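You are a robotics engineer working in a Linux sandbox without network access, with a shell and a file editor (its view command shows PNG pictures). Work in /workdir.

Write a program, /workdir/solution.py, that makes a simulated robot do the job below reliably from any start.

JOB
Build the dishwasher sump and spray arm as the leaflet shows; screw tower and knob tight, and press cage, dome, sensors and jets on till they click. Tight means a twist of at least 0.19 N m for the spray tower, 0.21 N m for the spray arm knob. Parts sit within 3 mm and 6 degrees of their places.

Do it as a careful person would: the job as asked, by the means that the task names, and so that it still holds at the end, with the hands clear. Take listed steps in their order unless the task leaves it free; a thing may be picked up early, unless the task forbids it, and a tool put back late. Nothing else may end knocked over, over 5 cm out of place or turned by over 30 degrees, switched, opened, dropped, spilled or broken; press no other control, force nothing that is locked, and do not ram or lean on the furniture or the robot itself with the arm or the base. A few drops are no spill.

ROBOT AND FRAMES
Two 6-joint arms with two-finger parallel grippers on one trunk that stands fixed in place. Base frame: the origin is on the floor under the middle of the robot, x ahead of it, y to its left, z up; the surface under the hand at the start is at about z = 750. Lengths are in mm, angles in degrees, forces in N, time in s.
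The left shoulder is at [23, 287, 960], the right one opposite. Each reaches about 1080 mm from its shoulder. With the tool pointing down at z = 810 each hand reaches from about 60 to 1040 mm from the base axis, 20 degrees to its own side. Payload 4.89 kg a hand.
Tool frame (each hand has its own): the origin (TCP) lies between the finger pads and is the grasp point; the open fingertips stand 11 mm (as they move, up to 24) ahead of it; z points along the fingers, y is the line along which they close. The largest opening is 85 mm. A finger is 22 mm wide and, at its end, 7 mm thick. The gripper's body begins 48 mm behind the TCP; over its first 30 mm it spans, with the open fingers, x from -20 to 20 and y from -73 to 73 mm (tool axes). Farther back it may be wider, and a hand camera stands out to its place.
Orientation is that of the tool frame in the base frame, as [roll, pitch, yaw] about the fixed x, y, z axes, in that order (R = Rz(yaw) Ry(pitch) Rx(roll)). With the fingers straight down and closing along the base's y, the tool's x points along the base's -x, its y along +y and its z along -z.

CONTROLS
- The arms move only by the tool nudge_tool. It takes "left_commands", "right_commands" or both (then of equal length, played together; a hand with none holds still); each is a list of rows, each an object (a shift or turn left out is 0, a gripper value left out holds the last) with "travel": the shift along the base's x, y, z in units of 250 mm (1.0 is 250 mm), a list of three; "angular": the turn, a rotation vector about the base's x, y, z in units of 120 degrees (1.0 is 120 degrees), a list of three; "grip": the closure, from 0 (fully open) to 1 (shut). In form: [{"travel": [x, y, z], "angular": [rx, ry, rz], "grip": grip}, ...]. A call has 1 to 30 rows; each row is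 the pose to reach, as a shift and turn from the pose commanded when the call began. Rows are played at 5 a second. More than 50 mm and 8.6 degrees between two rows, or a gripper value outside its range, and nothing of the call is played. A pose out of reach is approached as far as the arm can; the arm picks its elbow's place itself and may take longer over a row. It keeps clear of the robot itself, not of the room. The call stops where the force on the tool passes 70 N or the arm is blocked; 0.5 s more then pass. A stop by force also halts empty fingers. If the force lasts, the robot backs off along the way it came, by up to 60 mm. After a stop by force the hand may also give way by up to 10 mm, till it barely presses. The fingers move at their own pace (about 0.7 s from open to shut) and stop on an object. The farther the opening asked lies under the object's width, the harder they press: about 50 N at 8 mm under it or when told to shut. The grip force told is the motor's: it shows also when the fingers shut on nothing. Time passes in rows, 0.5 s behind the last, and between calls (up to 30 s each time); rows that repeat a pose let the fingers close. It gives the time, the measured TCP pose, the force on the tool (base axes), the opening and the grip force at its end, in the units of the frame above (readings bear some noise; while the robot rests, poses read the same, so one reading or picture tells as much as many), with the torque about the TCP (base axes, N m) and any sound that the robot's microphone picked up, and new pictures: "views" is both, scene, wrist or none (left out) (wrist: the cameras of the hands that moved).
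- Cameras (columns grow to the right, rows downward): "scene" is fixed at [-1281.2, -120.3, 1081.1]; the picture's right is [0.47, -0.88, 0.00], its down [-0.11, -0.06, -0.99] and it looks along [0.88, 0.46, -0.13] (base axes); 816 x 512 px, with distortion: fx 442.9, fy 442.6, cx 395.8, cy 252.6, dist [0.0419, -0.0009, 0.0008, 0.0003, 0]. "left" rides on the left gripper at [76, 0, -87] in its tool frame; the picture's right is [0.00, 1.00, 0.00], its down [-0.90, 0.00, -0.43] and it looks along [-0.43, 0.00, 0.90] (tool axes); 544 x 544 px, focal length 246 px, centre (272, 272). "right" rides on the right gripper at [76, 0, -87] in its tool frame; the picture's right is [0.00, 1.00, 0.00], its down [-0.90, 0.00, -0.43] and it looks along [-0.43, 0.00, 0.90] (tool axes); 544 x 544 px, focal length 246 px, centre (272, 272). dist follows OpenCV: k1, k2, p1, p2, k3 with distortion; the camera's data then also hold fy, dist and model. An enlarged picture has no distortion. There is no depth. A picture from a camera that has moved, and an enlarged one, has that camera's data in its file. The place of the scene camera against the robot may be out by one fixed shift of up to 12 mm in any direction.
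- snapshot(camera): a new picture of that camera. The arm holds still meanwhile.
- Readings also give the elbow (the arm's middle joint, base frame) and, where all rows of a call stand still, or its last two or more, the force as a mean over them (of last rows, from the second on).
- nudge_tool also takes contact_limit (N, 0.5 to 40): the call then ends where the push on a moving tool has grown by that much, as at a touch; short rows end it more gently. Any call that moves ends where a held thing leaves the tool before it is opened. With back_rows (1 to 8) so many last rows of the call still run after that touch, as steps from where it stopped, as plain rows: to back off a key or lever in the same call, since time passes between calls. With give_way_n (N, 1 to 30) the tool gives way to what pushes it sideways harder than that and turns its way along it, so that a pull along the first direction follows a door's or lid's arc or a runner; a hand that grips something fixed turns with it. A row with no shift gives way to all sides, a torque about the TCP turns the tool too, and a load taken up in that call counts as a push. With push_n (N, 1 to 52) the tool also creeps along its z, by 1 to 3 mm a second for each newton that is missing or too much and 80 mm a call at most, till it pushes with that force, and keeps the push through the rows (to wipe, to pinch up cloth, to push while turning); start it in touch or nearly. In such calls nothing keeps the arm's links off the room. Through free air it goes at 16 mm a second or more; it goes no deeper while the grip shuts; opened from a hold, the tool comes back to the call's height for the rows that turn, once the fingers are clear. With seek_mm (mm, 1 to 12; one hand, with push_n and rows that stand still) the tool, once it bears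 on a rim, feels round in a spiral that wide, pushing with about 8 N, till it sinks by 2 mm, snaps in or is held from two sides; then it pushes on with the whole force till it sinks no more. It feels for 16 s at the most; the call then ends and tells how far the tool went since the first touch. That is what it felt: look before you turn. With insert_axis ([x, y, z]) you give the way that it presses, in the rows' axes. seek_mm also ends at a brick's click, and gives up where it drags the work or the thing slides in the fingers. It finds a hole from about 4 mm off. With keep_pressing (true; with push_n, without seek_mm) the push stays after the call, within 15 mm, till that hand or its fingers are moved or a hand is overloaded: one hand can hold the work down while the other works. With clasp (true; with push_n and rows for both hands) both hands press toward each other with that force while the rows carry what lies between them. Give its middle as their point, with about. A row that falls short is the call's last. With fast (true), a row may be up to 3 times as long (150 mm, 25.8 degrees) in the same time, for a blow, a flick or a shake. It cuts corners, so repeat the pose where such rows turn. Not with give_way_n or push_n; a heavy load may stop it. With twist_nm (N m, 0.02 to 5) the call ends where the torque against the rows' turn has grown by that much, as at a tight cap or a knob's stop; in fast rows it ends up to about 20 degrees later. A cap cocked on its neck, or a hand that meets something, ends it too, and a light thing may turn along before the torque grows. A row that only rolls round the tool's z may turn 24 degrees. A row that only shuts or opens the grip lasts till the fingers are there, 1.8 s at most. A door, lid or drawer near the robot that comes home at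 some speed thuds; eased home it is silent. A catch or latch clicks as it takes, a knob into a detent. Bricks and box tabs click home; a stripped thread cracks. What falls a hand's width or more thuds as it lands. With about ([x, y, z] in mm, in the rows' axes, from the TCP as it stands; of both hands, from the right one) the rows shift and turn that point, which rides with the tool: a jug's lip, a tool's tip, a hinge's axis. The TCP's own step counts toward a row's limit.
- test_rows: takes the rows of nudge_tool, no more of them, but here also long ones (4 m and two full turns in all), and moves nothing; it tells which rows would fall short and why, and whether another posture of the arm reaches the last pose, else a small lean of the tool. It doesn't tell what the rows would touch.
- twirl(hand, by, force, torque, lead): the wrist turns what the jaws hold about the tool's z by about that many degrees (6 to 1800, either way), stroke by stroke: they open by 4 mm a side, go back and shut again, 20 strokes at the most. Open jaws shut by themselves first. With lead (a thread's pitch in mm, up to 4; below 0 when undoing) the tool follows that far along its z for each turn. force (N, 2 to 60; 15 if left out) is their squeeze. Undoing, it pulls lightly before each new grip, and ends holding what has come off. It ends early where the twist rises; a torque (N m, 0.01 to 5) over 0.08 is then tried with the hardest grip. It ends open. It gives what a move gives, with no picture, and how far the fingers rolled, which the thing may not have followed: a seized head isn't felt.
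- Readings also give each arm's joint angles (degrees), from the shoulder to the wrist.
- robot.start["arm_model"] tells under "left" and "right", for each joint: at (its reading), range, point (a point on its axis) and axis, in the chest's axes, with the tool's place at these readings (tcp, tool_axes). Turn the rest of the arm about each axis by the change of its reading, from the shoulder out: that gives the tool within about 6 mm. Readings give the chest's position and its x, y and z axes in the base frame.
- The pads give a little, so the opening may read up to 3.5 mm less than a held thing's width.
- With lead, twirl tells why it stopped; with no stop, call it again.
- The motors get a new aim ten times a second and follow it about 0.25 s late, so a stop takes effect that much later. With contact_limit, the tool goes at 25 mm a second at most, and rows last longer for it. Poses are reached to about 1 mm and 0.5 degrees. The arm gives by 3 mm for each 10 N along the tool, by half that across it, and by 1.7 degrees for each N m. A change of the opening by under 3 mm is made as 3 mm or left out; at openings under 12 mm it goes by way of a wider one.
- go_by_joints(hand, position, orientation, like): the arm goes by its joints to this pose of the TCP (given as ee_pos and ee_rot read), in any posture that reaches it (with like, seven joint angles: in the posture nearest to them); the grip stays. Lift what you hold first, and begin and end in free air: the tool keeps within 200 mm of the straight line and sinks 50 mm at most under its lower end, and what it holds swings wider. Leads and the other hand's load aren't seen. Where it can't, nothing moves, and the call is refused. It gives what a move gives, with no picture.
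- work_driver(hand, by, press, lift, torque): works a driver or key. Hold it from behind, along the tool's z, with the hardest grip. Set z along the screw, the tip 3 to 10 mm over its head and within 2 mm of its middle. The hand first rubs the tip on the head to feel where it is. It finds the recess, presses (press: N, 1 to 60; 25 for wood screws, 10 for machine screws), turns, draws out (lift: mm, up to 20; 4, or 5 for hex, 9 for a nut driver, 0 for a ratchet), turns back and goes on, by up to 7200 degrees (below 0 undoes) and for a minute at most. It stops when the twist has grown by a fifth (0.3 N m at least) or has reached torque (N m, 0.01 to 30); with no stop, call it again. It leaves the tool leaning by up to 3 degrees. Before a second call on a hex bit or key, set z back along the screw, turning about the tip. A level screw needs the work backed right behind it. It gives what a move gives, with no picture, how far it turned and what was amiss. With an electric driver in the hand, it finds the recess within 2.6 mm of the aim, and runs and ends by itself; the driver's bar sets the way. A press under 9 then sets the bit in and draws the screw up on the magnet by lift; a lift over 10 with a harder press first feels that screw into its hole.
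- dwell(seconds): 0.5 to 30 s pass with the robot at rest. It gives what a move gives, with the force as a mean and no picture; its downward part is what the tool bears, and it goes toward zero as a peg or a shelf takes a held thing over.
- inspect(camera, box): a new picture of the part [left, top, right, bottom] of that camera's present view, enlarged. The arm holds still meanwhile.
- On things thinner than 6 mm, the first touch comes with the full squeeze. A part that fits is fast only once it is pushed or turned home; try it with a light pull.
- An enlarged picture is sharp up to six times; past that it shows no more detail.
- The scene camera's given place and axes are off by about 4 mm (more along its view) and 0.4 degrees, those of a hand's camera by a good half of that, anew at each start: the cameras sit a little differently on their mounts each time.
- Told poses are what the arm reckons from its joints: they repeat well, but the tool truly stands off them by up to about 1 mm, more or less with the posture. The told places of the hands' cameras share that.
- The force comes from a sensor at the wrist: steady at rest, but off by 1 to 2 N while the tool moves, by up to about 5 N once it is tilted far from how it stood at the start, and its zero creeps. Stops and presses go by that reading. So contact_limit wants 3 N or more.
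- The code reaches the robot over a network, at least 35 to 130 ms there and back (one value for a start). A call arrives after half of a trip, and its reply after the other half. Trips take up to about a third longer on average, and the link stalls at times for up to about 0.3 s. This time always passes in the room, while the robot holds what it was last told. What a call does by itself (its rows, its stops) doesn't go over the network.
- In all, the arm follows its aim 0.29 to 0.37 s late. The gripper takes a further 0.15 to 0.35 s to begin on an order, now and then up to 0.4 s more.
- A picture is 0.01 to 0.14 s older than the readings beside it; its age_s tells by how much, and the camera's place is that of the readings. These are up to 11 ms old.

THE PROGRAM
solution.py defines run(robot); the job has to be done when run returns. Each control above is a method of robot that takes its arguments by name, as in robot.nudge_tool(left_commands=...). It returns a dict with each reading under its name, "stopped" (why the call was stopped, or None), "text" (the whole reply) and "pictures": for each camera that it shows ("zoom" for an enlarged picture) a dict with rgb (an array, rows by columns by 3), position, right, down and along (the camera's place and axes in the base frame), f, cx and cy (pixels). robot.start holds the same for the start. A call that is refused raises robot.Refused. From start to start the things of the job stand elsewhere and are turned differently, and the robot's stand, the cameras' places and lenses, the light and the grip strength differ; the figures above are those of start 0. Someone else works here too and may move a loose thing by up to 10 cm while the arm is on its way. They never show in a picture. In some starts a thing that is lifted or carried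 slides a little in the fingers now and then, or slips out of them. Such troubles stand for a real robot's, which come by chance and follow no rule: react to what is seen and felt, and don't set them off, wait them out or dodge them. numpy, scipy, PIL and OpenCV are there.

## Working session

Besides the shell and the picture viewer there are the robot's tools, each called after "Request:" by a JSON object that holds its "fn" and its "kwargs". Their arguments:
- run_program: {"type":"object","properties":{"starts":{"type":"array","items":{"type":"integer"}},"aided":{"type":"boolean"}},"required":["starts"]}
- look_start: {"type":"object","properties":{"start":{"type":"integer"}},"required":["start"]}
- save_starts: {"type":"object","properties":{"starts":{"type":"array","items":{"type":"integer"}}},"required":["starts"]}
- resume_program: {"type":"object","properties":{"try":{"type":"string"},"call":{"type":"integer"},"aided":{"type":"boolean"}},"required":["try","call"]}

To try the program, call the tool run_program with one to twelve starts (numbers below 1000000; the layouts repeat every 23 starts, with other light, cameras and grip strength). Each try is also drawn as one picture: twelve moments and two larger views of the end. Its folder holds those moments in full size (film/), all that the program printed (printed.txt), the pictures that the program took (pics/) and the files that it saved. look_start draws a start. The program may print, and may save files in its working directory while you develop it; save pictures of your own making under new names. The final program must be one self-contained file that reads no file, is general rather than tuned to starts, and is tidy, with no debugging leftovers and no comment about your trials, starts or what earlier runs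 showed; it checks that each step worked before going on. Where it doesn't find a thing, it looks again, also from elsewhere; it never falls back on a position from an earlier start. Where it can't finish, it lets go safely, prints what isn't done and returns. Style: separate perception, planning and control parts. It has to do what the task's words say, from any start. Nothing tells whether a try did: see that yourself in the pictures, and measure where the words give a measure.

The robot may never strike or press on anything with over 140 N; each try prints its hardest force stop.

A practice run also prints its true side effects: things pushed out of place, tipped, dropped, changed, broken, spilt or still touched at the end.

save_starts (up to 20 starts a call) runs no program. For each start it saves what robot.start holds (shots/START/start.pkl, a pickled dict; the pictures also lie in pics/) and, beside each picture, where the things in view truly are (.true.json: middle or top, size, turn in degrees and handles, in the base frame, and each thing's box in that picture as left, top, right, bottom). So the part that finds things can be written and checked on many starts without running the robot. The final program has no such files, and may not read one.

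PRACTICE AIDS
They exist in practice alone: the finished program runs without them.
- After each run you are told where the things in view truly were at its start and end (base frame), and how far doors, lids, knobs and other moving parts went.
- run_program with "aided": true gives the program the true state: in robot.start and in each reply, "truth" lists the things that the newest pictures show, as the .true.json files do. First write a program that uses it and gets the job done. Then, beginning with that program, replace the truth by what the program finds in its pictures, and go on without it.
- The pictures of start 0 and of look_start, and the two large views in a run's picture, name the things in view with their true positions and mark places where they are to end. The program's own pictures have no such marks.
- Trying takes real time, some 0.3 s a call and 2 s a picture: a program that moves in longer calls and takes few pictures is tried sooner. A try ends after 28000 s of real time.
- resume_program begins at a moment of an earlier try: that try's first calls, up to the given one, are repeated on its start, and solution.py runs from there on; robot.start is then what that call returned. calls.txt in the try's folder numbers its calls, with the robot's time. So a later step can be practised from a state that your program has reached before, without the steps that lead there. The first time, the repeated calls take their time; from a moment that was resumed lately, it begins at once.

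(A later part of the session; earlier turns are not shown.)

```bash
cd /workdir; ls; wc -l src/*
```

```text
__pycache__
build.py
dev.py
dev_log.py
ed.py
exp1.py
exp10.py
exp11.py
exp12.py
exp2.py
exp3.py
exp4.py
exp5.py
exp6.py
exp7.py
exp8.py
exp9.py
exp_drop.py
exph.py
fit_h.py
fitdev.py
geo.py
mont.py
pics
runs
shots
show.py
solution.py
src
start0
t1.py
t10.py
t11.py
t12.py
t13.py
t14.py
t15.py
t16.py
t17.py
t18.py
t19.py
t2.py
t20.py
t21.py
t22.py
t23.py
t24.py
t25.py
t26.py
t27.py
t28.py
t29.py
t3.py
t30.py
t31.py
t32.py
t33.py
t34.py
t35.py
t36.py
t37.py
t38.py
t39.py
t4.py
t40.py
t41.py
t42.py
t43.py
t44.py
t45.py
t46.py
t47.py
t48.py
t49.py
t5.py
t50.py
t51.py
t52.py
t53.py
t6.py
t7.py
t8.py
t9.py
tmp
truth.py
vis.py
   312 src/a_geometry.py
   191 src/b_models.py
   531 src/c_perception.py
   269 src/d_scene.py
   407 src/e_planning.py
   582 src/f_control.py
   271 src/g_job.py
  2563 total
```

```bash
cd /workdir; ls runs | tail -30; cat show.py; cat build.py
```

```text
037_start144
037_start145
037_start146
037_start154
037_start155
037_start158
038_start160
038_start161
038_start162
038_start163
038_start164
038_start165
038_start166
038_start167
038_start168
038_start169
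038_start170
038_start171
039_start172
039_start173
039_start174
039_start175
039_start176
039_start177
039_start178
039_start179
039_start180
039_start181
039_start182
039_start183
"""show.py RUN n1 n2 ... : overlays of logged views -> tmp/o.png"""
from vis import *
from d_scene import *
import sys,glob
def load_views(run):
    f=open(glob.glob(f'/workdir/runs/{run}*/views.pkl')[0],'rb'); V={}
    while True:
        try: l=pickle.load(f)
        except EOFError: return V
        V[l['n']]=l
def scene_of(S):
    sc=Scene(Body(HOUSING,S['frame'])); sc.housing.pose=S['H']; sc.wall=S['wall']
    sc.trays={k:Body(TRAY,p) for k,p in S['trays'].items()}; sc.holders=[Body(HOLDERS[k][0],p) for k,p in S['holders']]
    for p,(st,pose,mount,turned) in zip(sc.parts,S['parts']): p.state,p.body,p.mount=st,None if pose is None else Body(p.kind.shape,pose),mount
    return sc
def get(l):
    l['pic']['rgb']=cv2.imdecode(l['pic']['jpg'],1)[...,::-1].copy(); return view_of(l),scene_of(l['state'])
if __name__=='__main__':
    V=load_views(sys.argv[1]); ims=[]; args=[a for a in sys.argv[2:] if a[0]!='-']; ns=[]
    for a in args: ns+=list(range(int(a.split(':')[0]),int(a.split(':')[-1])+1))
    ns=[n for n in ns if n in V]
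    for n in ns:
        v,sc=get(V[n]); ims.append(bgr(v) if '-r' in sys.argv else overlay(v,[b for b in sc.bodies() if v.depth(b.middle)>20],1,flip=True))
    sheet(ims,'tmp/o.png',min(len(ims),3 if len(ims)<=6 else 4),500 if len(ims)<=6 else 380,ns)
"""build.py [dev [TRY CALL]] -> solution.py"""
import sys,glob
dev=len(sys.argv)>1
out=[]
for f in sorted(glob.glob('/workdir/src/[a-z]_*.py')):
    t=''.join(l for l in open(f) if '# DEV' not in l or (dev and l.lstrip().startswith('note('))).strip('\n')
    out.append(t)
AUTO=[a for a in sys.argv[2:] if a.endswith('.py')]; sys.argv=[a for a in sys.argv if a not in AUTO]
if dev: out.append(f"RESUME = {list(zip(sys.argv[2::2],map(int,sys.argv[3::2]))) or None}\n"+open('/workdir/dev_log.py').read())
out+=[open(a).read() for a in AUTO]
open('/workdir/solution.py','w').write('\n\n\n'.join(out).rstrip('\n')+'\n')
```

```bash
cd /workdir; cat src/g_job.py; cat src/e_planning.py
```

```text
from f_control import *  # DEV
# ======================================================================================
# The job
# ======================================================================================


class Failure(Exception):
    """The job cannot be finished."""


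class Job:
    """The leaflet's steps, each tried till it has worked."""
    TRIES = 14

    def __init__(self, robot):
        self.robot = robot
        self.hands = {side: Hand(robot, side) for side in SIDES}
        self.scene, self.workers, self.busy = None, {}, set(SIDES)

    def worker(self, side):
        """The worker of one side, with the other hand out of its way."""
        for other in self.busy - {side}:
            self.workers[other].park()
        self.busy = {side}
        return self.workers[side]

    def persist(self, what, step, *arguments):
        """Runs a step again after each setback."""
        for attempt in range(self.TRIES):
            try:
                return step(*arguments)
            except Setback as setback:
                print(f"{what}: {setback}; looking again")
                for side in self.busy:
                    self.hands[side].lift(25)
        raise Failure(f"{what} went wrong {self.TRIES} times")

    def sight_housing(self):
        """Finds the housing in the first pictures, or else from other places."""
        views = [View(self.robot.start["pictures"][side], hand.camera, hand.pose, hand.opening)
                 for side, hand in self.hands.items()]
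        for place in ((650, 0), (650, 200), (650, -200), (800, 0), (500, 0), None):
            score, housing = max((find_housing(view, TABLE_HEIGHT) for view in views), key=lambda find: find[0])
            if score > 0.52:
                return housing
            if place:
                left, right = self.hands.values()
                left.move(tool_pose(PARKING["left"], 0))
                right.move(tool_pose((*place, TABLE_HEIGHT + 330), 0), rest=2)
                views = [right.look(carry(right.pose, Z * 300), 1000)]
        raise Failure("the housing is nowhere to be seen")

    def set_up(self):
        """Finds the housing and learns from it how the cameras sit and how high the table is."""
        housing, heights = self.sight_housing(), []
        self.use_scene(Scene(housing))
        for side in SIDES:
            self.persist("calibrating the camera", self.calibrate, side)
            heights.append(housing.pose[2, 3])
        housing.pose[2, 3] = np.mean(heights)
        self.use_scene(Scene(housing))

    def use_scene(self, scene):
        self.scene = scene
        self.workers = {side: Worker(hand, scene) for side, hand in self.hands.items()}

    def calibrate(self, side):
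        score = self.worker(side).calibrate()
        note("calibrated", side, score, origin(self.scene.housing.pose), origin(self.hands[side].camera.mount))  # DEV
        if score < 0.55:
            self.worker(side).find_housing()
            raise Setback("the pictures do not agree")

    def survey(self):
        """Finds the trays, the wall and the parts."""
        scene, sights = self.scene, []
        centre = carry(scene.frame, Y * (BENCH_BACK - 45))
        view = self.worker("right").observe(centre, 330, 260, 20)
        scene.discover([(view, centre, 150)], [scene.arm], upright=True)
        for side in ("right", "left"):
            centre = carry(scene.frame, X * SIDES[side] * TRAY_OFFSET)
            for yaw in (0, 40, -40):
                view = self.worker(side).observe(centre, 360, 205, 5, scene.forward + yaw)
                if side in scene.trays or scene.add_tray(side, view):
                    break
            else:
                raise Setback("a tray does not show")
            sights.append((view, centre, 260))
        parts = [part for part in scene.parts if part is not scene.arm]
        scene.discover(sights, parts, upright=True)
        scene.discover(sights, parts, upright=False)

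    def sweep(self, part, places, height, reach, slant=0):
        """Looks at places of the bench till a missing part shows; tells whether it has."""
        scene = self.scene
        for place in places:
            centre = np.array([*place[:2], scene.table])
            view = self.worker(scene.side_of(centre)).observe(centre, height, reach, slant)
            scene.update(view, centre, reach, part)
            if part.body:
                return True
        return False

    def look_aslant(self, part):
        """Looks from two sides whether a part has fallen onto or against other things."""
        scene, shape = self.scene, part.kind.shape
        centre = np.array([*part.last_seen[:2], scene.table + 50])
        worker = self.worker(scene.side_of(centre))
        views = [worker.observe(centre, 200 + shape.reach / 2, 90 + shape.reach, slant, scene.forward + yaw)
                 for slant, yaw in ((0, -30), (28, 30))]
        scene.examine(part, views, centre, 110)

    def search(self, part):
        """Looks for a missing part: where it was last, then all over the bench, then more closely and afresh."""
        scene = self.scene
        wide = carry(scene.frame, [(0, 0, 0), (TRAY_OFFSET, -40, 0), (-TRAY_OFFSET, -40, 0), (0, BENCH_BACK - 60, 0)])
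        close = carry(scene.frame, list(itertools.product((330, 180, 0, -180, -330), (-110, 90), (0,))))
        if part.last_seen is not None:
            self.sweep(part, [part.last_seen], max(260, 1.6 * part.kind.shape.reach), 170)
            self.look_aslant(part)
            if part.body:
                return
            wide, close = (sorted(places, key=lambda place: np.linalg.norm(place - part.last_seen))
                           for places in (wide, close))
        if self.sweep(part, wide, 340, 220):
            return
        for other in scene.parts:
            if other.state == "loose" and other.kind.shape.colour == part.kind.shape.colour:
                other.lose()
        height = 200 + part.kind.shape.reach / 2
        if self.sweep(part, close, height, 130):
            return
        scene.doubts.clear()
        if not self.sweep(part, close, height, 130, 30):
            raise Failure(f"the {part.kind.name} is nowhere to be seen")

    def find(self, part):
        """Finds a loose part and looks at it closely; gives the worker that is at it."""
        if not part.body:
            self.search(part)
        worker = self.worker(self.scene.side_of(part.body.middle))
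        worker.locate(part)
        return worker

    def fetch(self, part):
        """Takes a loose part so that it can be seated, putting it down in between as often as that needs."""
        for _ in range(4):
            worker = self.find(part)
            if self.scene.has_fallen_home(part):
                self.scene.set_seated(part, part.kind.rest)
                return
            worker.pick(part, True)
            if worker.grip.direct:
                return
            worker.put_down()
        raise Setback("it does not come to stand upright")

    def clear_away(self, part):
        """Moves a loose part that the spray arm would overhang."""
        if not part.body:
            self.search(part)
        if part.state == "held":
            self.worker(min(self.busy)).put_down()
        elif room_at(part.body.middle, self.scene.overhang(part)) < 32:
            worker = self.find(part)
            worker.pick(part, False)
            worker.put_down()

    def fit(self, part):
        """Takes a part, seats it, and presses or screws it home. Jets are pressed later, two at a time."""
        scene, fit = self.scene, part.kind.fit
        if part.state != "seated":
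            for hand in self.hands.values():
                hand.clicks = 0
        if part.state == "loose":
            self.fetch(part)
        worker = self.worker(min(self.busy))
        if part.state == "held":
            worker.seat(part)
        worker.check_seat(part)
        if fit == "jet":
            return
        if fit == "screw":
            worker.run_down(part)
            if part is scene.knob:
                self.set_arm_back()
            self.worker(worker.hand.side).tighten(part)
        elif fit != "loose":
            worker.press(part)
        part.mount[2, 3] = part.place[2]
        scene.restack()
        part.state = "done"

    def pair(self):
        """Both workers, first the one whose hand is over the bench."""
        sides = sorted(SIDES, key=lambda side: side not in self.busy)
        self.busy = set(SIDES)
        return Pair([self.workers[side] for side in sides])

    def arm_heading(self):
        """Looks which way the spray arm points on the housing."""
        self.worker(min(self.busy)).find_housing()
        return heading(self.scene.arm.mount)

    def set_arm_back(self):
        """Sees that the spray arm, which still spins freely, stands as far short of its heading as it should."""
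        for _ in range(3):
            angle = wrap(self.scene.arm.kind.lead - self.arm_heading(), 180)
            if -10 < angle < 5:
                return
            self.pair().turn_arm(angle)
        raise Setback("the spray arm does not stay where it is put")

    def straighten_arm(self):
        """Turns the clamped spray arm clockwise to its heading, and the knob with it to the end of its thread.

        It is never turned the other way, for that would undo the tower, nor further if the housing turns along.
        """
        scene = self.scene
        for _ in range(4):
            angle = wrap(self.arm_heading() - 85, 180) + 85
            scene.arm.state = "done" if abs(angle) < 5 else "seated"
            if angle < 2.5 or abs(heading(inverse(scene.frame) @ scene.housing.pose)) > 20:
                return
            self.pair().turn_arm(-min(angle, 110))
        raise Setback("the spray arm does not follow the hands")

    def press_jets(self, jets):
        for jet in jets:
            if jet.state != "seated":
                self.fit(jet)
        self.worker(min(self.busy)).find_housing()
        self.pair().press(jets)
        for jet in jets:
            jet.state = "done"

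    def build(self):
        self.set_up()
        scene = self.scene
        self.persist("looking over the bench", self.survey)
        for part in scene.parts:
            for other in (scene.knob, *scene.jets) if part is scene.arm else ():
                self.persist(f"making room for the {other.kind.name}", self.clear_away, other)
            self.persist(part.kind.name, self.fit, part)
            if part is scene.knob:
                self.persist("setting the spray arm straight", self.straighten_arm)
        for jets in (scene.jets[:2], scene.jets[2:]):
            self.persist("pressing the jets", self.press_jets, jets)
        self.persist("setting the spray arm straight", self.straighten_arm)

    def withdraw(self):
        """Puts down what is still held and takes the hands away."""
        for worker in self.workers.values():
            try:
                if worker.part:
                    worker.put_back()
                worker.park()
            except (Setback, self.robot.Refused) as trouble:
                print(f"clearing the {worker.hand.side} hand: {trouble}")


def run(robot):
    job = Job(robot)
    try:
        job.build()
    except (Failure, robot.Refused) as trouble:
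        print(f"Stopped: {trouble}.")
    job.withdraw()
    parts = job.scene.parts if job.scene else []
    undone = [part.kind.name for part in parts if part.state != "done"] if parts else list(KINDS)
    print("Not done: " + ", ".join(undone) + "." if undone else "All parts are fitted.")
from d_scene import *  # DEV
# ======================================================================================
# Planning
# ======================================================================================


def tool_pose(position, yaw, lean=0.0):
    """Tool pose with the fingers down, then leant forward (away from the camera) and turned by yaw."""
    return shift(position) @ turn(Z * yaw) @ turn(-Y * lean) @ FINGERS_DOWN


class Linkage:
    """Kinematics of one arm, from the model that the robot gives."""

    def __init__(self, model, chest):
        real = [index for index, axis in enumerate(model["axis"]) if any(axis)]
        self.at, self.range = np.array(model["at"])[real], np.array(model["range"])[real]
        self.points = carry(chest, np.array(model["point"])[real])
        self.axes = unit(np.array(model["axis"])[real] @ chest[:3, :3].T)
        self.tool = shift(model["tcp"])
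        self.tool[:3, :3] = Rotation.from_matrix(np.array(model["tool_axes"]).T).as_matrix()
        self.tool = chest @ self.tool
        self.offset = (origin(self.tool) - self.points[0]) @ self.axes[1] * np.sign(
            self.axes[1] @ np.cross(Z, origin(self.tool) - self.points[0]))

    def bearing(self, position):
        """Direction of the arm's plane when the tool hangs at a position."""
        x, y, _ = position - self.points[0]
        return math.degrees(math.atan2(y, x) - math.asin(np.clip(self.offset / math.hypot(x, y), -1, 1)))

    def split(self, tool):
        """A tool's turn as its swing away from straight down and its yaw, within the wrist's range."""
        lean = swing(-Z, tool[:3, 2])
        yaw = heading(turn(-lean) @ tool @ FINGERS_DOWN)
        bearing = self.bearing(origin(tool))
        return lean, bearing + wrap(yaw - bearing)

    def between(self, start, end, step, angle_step):
        """Poses along a straight way from one pose to another that the wrist can follow."""
        (lean0, yaw0), (lean1, yaw1) = self.split(start), self.split(end)
        way = origin(end) - origin(start)
        count = math.ceil(max(np.linalg.norm(way) / step,
                              (np.linalg.norm(lean1 - lean0) + abs(yaw1 - yaw0)) / angle_step, 1))
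        return [shift(origin(start) + t * way) @ turn(lean0 + t * (lean1 - lean0))
                @ turn(Z * (yaw0 + t * (yaw1 - yaw0))) @ FINGERS_DOWN for t in np.arange(1, count + 1) / count]

    def forward(self, joints):
        pose, points, axes = np.eye(4), [], []
        for point, axis, angle in zip(self.points, self.axes, joints - self.at):
            points.append(carry(pose, point))
            axes.append(pose[:3, :3] @ axis)
            pose = pose @ turn(axis * angle, point)
        return pose @ self.tool, np.array(points), np.array(axes)

    def reach(self, tool):
        """The places of the joints with the tool at a pose; None if that is not within easy reach."""
        joints = self.at.copy()
        swivel = self.bearing(origin(tool)) - self.bearing(origin(self.tool))
        joints[0] += swivel * self.axes[0][2]
        joints[5] += (self.split(tool)[1] - self.split(self.tool)[1] - swivel) * self.axes[5][2]
        for _ in range(40):
            pose, points, axes = self.forward(joints)
            miss = np.hstack([origin(tool) - origin(pose), 4 * rotation_vector(tool @ inverse(pose))])
            if np.linalg.norm(miss) < 1:
< truncated lines 336-454 >
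...ools, yaw, boxes, points, opening, most, limit=math.inf, handicap=lambda tool: 0):
        """Of some tool poses the free one that costs least, if under a limit: its cost, the pose, and its rise."""
        best = (limit, None, 0)
        for cost, tool in sorted(((self.awkwardness(tool, yaw), tool) for tool in tools), key=lambda pair: pair[0]):
            if cost >= best[0]:
                break
            rise = self.rise(tool, boxes, points)
            cost += 4 * rise / most + handicap(tool)
            if rise <= most and cost < best[0] and self.is_free(shift(Z * rise) @ tool, opening):
                best = (cost, tool, rise)
        return best

    def sighting(self, point, height, yaw, slant, lean):
        """The tool pose with the camera at a height over a point, and set back from it by a slant."""
        tool = tool_pose(point + height * (Z - ring(1, yaw)[0] * math.tan(math.radians(slant))), yaw, lean)
        return shift(-tool[:3, :3] @ origin(self.camera.mount)) @ tool

    def eased(self, tool, point):
        """A pose swung about a point toward the shoulder, as far as it takes to be within easy reach."""
        axis = unit(np.cross(Z, self.linkage.points[0] - point))
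        poses = (turn(axis * angle, point) @ tool for angle in range(0, 45, 5))
        return next((pose for pose in poses if self.linkage.reach(pose) is not None), tool)

    def viewpoint(self, point, height, radius, opening, slant=0, yaw=None, body=None):
        """A free tool pose near such a sighting, with a clear view of a body if one is given; None if there is none."""
        def handicap(tool):
            return 8 * max(0, self.scene.hidden(body, origin(tool @ self.camera.mount)) - 0.15) if body else 0

        yaw = self.scene.forward if yaw is None else yaw
        lean = slant - np.clip(34 - math.degrees(math.atan2(radius, height)), 5, 20) if slant > 20 else 0
        tools = [self.sighting(point, height, angle, slant + extra, lean + extra)
                 for angle in yaw + np.arange(0, 360, 15) for extra in ((0, 10) if lean else (0, -15, 15, -30))]
        boxes = hand_boxes(opening) + (-12, 12)
        _, tool, rise = self.cheapest(tools, yaw, boxes, self.scene.obstacles(), opening, 120, handicap=handicap)
        return None if tool is None else shift(Z * rise) @ tool

    def put(self, grip, poses, points, yaw, most, limit=math.inf):
        """Of some poses for a held part, the one that suits the hand best, as `cheapest` gives it."""
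        boxes = swept_boxes(grip.width, grip.opening, 1.2)
        return self.cheapest([pose @ inverse(grip.pose) for pose in poses], yaw, boxes, points, grip.opening, most, limit)

    def seat(self, part, grip, points, most):
        """How to bring a held part to its place."""
        home, kind = self.scene.home(part), part.kind
        yaw = self.scene.forward
        if kind.fit == "screw":
            yaw = self.linkage.bearing(origin(home)) + STROKE
        if kind.fit == "jet":
            yaw = heading(home) + 180 * (part.place[0] < 0)
        first = 0 if kind.period else yaw - self.linkage.split(home @ inverse(grip.pose))[1]
        poses = [home @ turn(Z * angle) for angle in first + np.arange(0, 360, kind.period or 15)]
        return self.put(grip, poses, points, yaw, most)

    def free_spots(self, part, points):
        """The places of the nearer tray that lie farthest from some points, and from the spray arm to come."""
        if part in (self.scene.knob, *self.scene.jets):
            points = np.vstack([points, self.scene.overhang(part)])
        points = np.vstack([points, *map(origin, self.failed)])
        tray = self.scene.trays[self.scene.side_of(part.body.middle)]
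        spots = grid(120, 10) + Z * TRAY_FLOOR
        spots = carry(tray.pose, spots[(abs(spots[:, :2]) < TRAY_SIZE / 2 - 30).all(axis=1)])
        room = np.array([room_at(place, points) for place in spots])
        return [spots[index] for index in peaks(room, spots, 9, 25) if room[index] > part.kind.shape.radius + 8]

    def can_right(self, kind, pose, points):
        """Whether a part that lies at a pose can be taken there at a slant, as it has to be to stand it up."""
        hold = kind.holds[0]
        tool = tool_pose(carry(pose, Z * (hold.low + hold.high) / 2), heading(pose @ turn(Y * 90)), 45)
        tool = tool @ shift(-Z * fingertip(hold.width))
        return self.rise(tool, swept_boxes(hold.width, hold.width + 8, 4), points) < 4 \
            and self.is_free(tool, hold.width + 8)

    def set_down(self, part, grip, spots, points, limit=math.inf):
        """How to put a held part down on a free spot: upright if it can be, else so that it can be stood up next."""
        shape, best = part.kind.shape, (limit, None, 0)
        for penalty, lean in resting_leans(shape, grip.pose):
            pose = tool_pose((0, 0, 0), self.scene.forward, lean) @ grip.pose
            pose = shift(-carry(pose, shape.middle)) @ pose
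            pose = shift(-Z * carry(pose, shape.points)[:, 2].min()) @ pose
            for extra, place in zip(penalty + np.arange(len(spots)) / 4, spots):
                if extra + abs(lean) / 15 < best[0]:
                    poses = [shift(place) @ turn(Z * angle) @ pose for angle in range(0, 360, 30)]
                    poses = [pose for pose in poses if tilt(pose) < 45 or self.can_right(part.kind, pose, points)]
                    cost, tool, rise = self.put(grip, poses, points, self.scene.forward,
                                                5 if tilt(pose) > 45 else 2, best[0] - extra)
                    best = best if tool is None else (cost + extra, tool, rise)
        return best

    def holds(self, part):
        """The ways to set the pads on a part: its pose, the width, the line of contact, how low to reach, the yaws."""
        kind, pose = part.kind, part.body.pose
        if part.upright or tilt(pose) > 168:
            pose = turn(swing(pose[:3, 2], Z if part.upright else -Z), part.body.middle) @ pose
        along = math.degrees(math.atan2(pose[1, 2], pose[0, 2]))
        for hold in kind.holds:
            ends = carry(pose, [(*hold.at, hold.low), (*hold.at, hold.high)])
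            if hold.closing is not None:
                closing = pose @ turn(Z * hold.closing)
                yaws = [heading(closing) - 90, heading(closing) + 90] if abs(closing[2, 0]) < 0.2 else []
            elif abs(pose[2, 2]) > 0.999:
                yaws = self.scene.forward + np.arange(0, 360, 15)
            else:
                yaws = [along, along + 180]
            yield pose, hold.width, ends, ends[:, 2].min() - 7 * math.hypot(*pose[:2, 2]), yaws
        for closing in along + np.arange(-30, 31, 15) if abs(pose[2, 2]) < 0.6 else ():
            spread = (carry(pose, kind.solid) - part.body.middle) @ ring(1, closing)[0]
            middle = part.body.middle + ring(1, closing)[0] * (spread.min() + spread.max()) / 2
            if np.ptp(spread) < FULL_OPENING - 15:
                yield pose, np.ptp(spread), [middle - 5 * Z, middle + 3 * Z], middle[2] - 7, closing + np.array([-90, 90])

    def grips(self, part, direct):
        """Tool poses at a part, the cheapest first, each with the least cost to come, a grip and a line of contact."""
        leans, slides = (-7, 7, *range(-45 if direct else -75, 46, 15)), (0, -4, 4, -8, 8)
        if direct and part.kind.fit == "screw":
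            leans, slides = (0,), (0,)
        options, makeshifts = [], [hold.width for hold in part.kind.holds[1:]]
        for pose, width, ends, lowest, yaws in self.holds(part):
            span = 2 * part.kind.shape.radius if width in makeshifts else width
            for yaw, lean, slide in itertools.product(yaws, leans, slides):
                tool = tool_pose(np.mean(ends, axis=0), yaw, lean) @ shift(0, 0, 6 - fingertip(width))
                corner = carry(tool, [(x, 0, fingertip(width)) for x in (-11, 11)])[:, 2].min()
                tool = shift(slide * ring(1, yaw)[0] + Z * (lowest - corner)) @ tool
                cost = self.awkwardness(tool, self.scene.forward) + abs(slide) / 5 + 8 * (width in makeshifts)
                to_come = abs(lean) / 15 if direct else min(
                    (penalty + abs(rest) / 15 for penalty, rest in resting_leans(part.kind.shape, inverse(tool) @ pose)),
                    default=math.inf)
                options += [(cost + (6 - play) / 2, to_come, tool, ends,
                             Grip(inverse(tool) @ pose, width, min(span + 2 * play, FULL_OPENING), direct))
                            for play in (6, 4, 2.5)]
        return sorted(options, key=lambda option: option[0] + option[1])

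    def best_grip(self, part, direct, margin=2.5):
        """The tool's pose and the grip to take a part with, to seat it or else to put it down; None if there is none."""
        points = self.scene.obstacles(part.body)
        spots = [] if direct else self.free_spots(part, points)
        best, least, seats = None, math.inf, {}
        for cost, to_come, tool, ends, grip in self.grips(part, direct):
            if cost + to_come >= least:
                break
            if self.wall_gap(tool, grip.opening) < 0:
                continue
            boxes = swept_boxes(grip.width, grip.opening, margin)
            rise = max(self.rise(tool, boxes, points), self.rise(tool, boxes, carry(tool @ grip.pose, part.kind.solid)))
            tool, grip = grip.raised(tool, rise)
            if cost + to_come + weakness(tool, grip.width, ends) >= least or not self.is_free(tool, grip.opening):
                continue
            if direct:
                key = (grip.opening, *grip.pose[:3, 0 if part.kind.period else 2:].round(1).ravel())
                extra, seat, rise = seats[key] = seats.get(key) or self.seat(part, grip, points, 30)
                choices = [(extra + (rise - lift), *grip.raised(tool, lift))
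                           for lift in np.linspace(max(0, rise - 3.5), rise, 3)]
            else:
                extra, seat, _ = self.set_down(part, grip, spots, points, least - cost)
                choices = [(extra, tool, grip)]
            for extra, tool, grip in choices if seat is not None else ():
                if cost + extra + weakness(tool, grip.width, ends) < least:
                    best, least = (tool, grip), cost + extra + weakness(tool, grip.width, ends)
        note("grip", part.kind.name, least, best and (best[1].opening, self.linkage.split(best[0])[1], np.linalg.norm(self.linkage.split(best[0])[0]), origin(best[1].pose)))  # DEV
        return best

    def square_grip(self, part):
        """Like `best_grip`, for a wide part that rests at a slant: the hand comes square to its face."""
        hold, pose = part.kind.holds[0], part.body.pose
        points, opening = self.scene.obstacles(part.body), hold.width + 12
        for height in hold.low + fingertip(hold.width) + np.array([1.5, 4, 7]):
            tools = [pose @ tool_pose((*hold.at, height), hold.closing + side) for side in (-90, 90)]
            _, tool, _ = self.cheapest(tools, self.scene.forward, swept_boxes(hold.width, opening, 1.5), points, opening, 1)
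            if tool is not None:
                return tool, Grip(inverse(tool) @ pose, hold.width, opening, True)
        return None

    def taking(self, part, to_seat):
        """How to take a loose part: so that it can be seated, if that is wanted and can be done, else to put it down."""
        if part.kind.shape.wide and tilt(part.body.pose) > 3:
            return self.square_grip(part)
        return (to_seat and part.upright and self.best_grip(part, True)
                or self.best_grip(part, False) or self.best_grip(part, False, margin=0.5))

    def escapes(self, part, points):
        """Straight ways along which a cramped part can slide between some points, first those to the most room."""
        middle, radius, found = part.body.middle, part.kind.shape.radius, []
        for ahead, length in itertools.product(ring(24, heading(self.scene.frame)), (20, 40, 60)):
            places = middle + np.linspace(0, length, 12)[:, None] * ahead
            rooms, insets = [room_at(place, points) for place in places], self.scene.inset(places)
            if min(rooms[2:]) > min(rooms[0], radius) - 2 and insets[-1] > min(insets[0], 60) - 3:
                found.append((min(rooms[-1], radius + 25) + min(insets[-1], 70) / 2 - length / 20, ahead * length))
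        return [way for _, way in sorted(found, key=lambda pair: -pair[0])]

    def shoving(self, part):
        """The pose from which the shut fingers can push a cramped part to more room, and the way; or None."""
        body, points = part.body, self.scene.obstacles(part.body)
        points = points[np.linalg.norm((points - body.middle)[:, :2], axis=1) < 200]
        for way in self.escapes(part, points):
            ahead, bearing = unit(way), math.degrees(math.atan2(way[1], way[0]))
            behind = body.middle + ahead * (((body.points - body.middle) @ ahead).min() - 17) - 3 * Z
            stances = ((180, 0), (180, 15), (180, 30), (0, 0), (0, -15), (90, 0), (-90, 0))
            tools = [tool_pose(behind + slide * np.cross(Z, ahead), bearing + yaw, lean) @ shift(-Z * fingertip(0))
                     for slide in (0, -5, 5, -10, 10) for yaw, lean in stances]
            passed = np.vstack([body.points, *(points - step * way for step in np.linspace(0, 1, 12))])
            _, tool, rise = self.cheapest(tools, self.scene.forward, swept_boxes(0, 1, 1.5), passed, 0,
                                          max(5, np.ptp(body.points[:, 2]) / 2))
            if tool is not None:
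                return shift(Z * rise) @ tool, way
        return None

    def pressing(self, part):
        """The tool's pose with the fingertips on a part that is home, and their opening."""
        height, opening, closing = part.kind.press
        tool = tool_pose(Z * (height + fingertip(opening)), closing - 90)
        grip = Grip(inverse(tool), opening, opening, True)
        return self.seat(part, grip, self.scene.obstacles(part.body), 2)[1], opening

    def screw_grip(self, part, yaw):
        """The tool's pose to take a part on its thread, with the wrist at a yaw."""
        kind, hold, home = part.kind, part.kind.holds[0], origin(self.scene.home(part))
        height = kind.rest * max(0, 1 - part.turned / kind.thread) + hold.low + 0.5 + fingertip(hold.width)
        return tool_pose(home + Z * height, self.linkage.bearing(home) + yaw)

    def blade_grip(self, side, angle):
        """The tool's pose to take that blade of the mounted spray arm which stays on one side in a turn by an angle."""
        hold, arm = BLADE_HOLD, self.scene.arm
        middle = -90 * SIDES[side] - angle / 2
        yaw = middle + wrap(heading(arm.body.pose) - middle, 180)
        place = Z * (hold.low - 2 + fingertip(hold.width)) + hold.at[0] * ring(1, yaw)[0]
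        return tool_pose(origin(self.scene.home(arm)) + place, yaw + 180)
```

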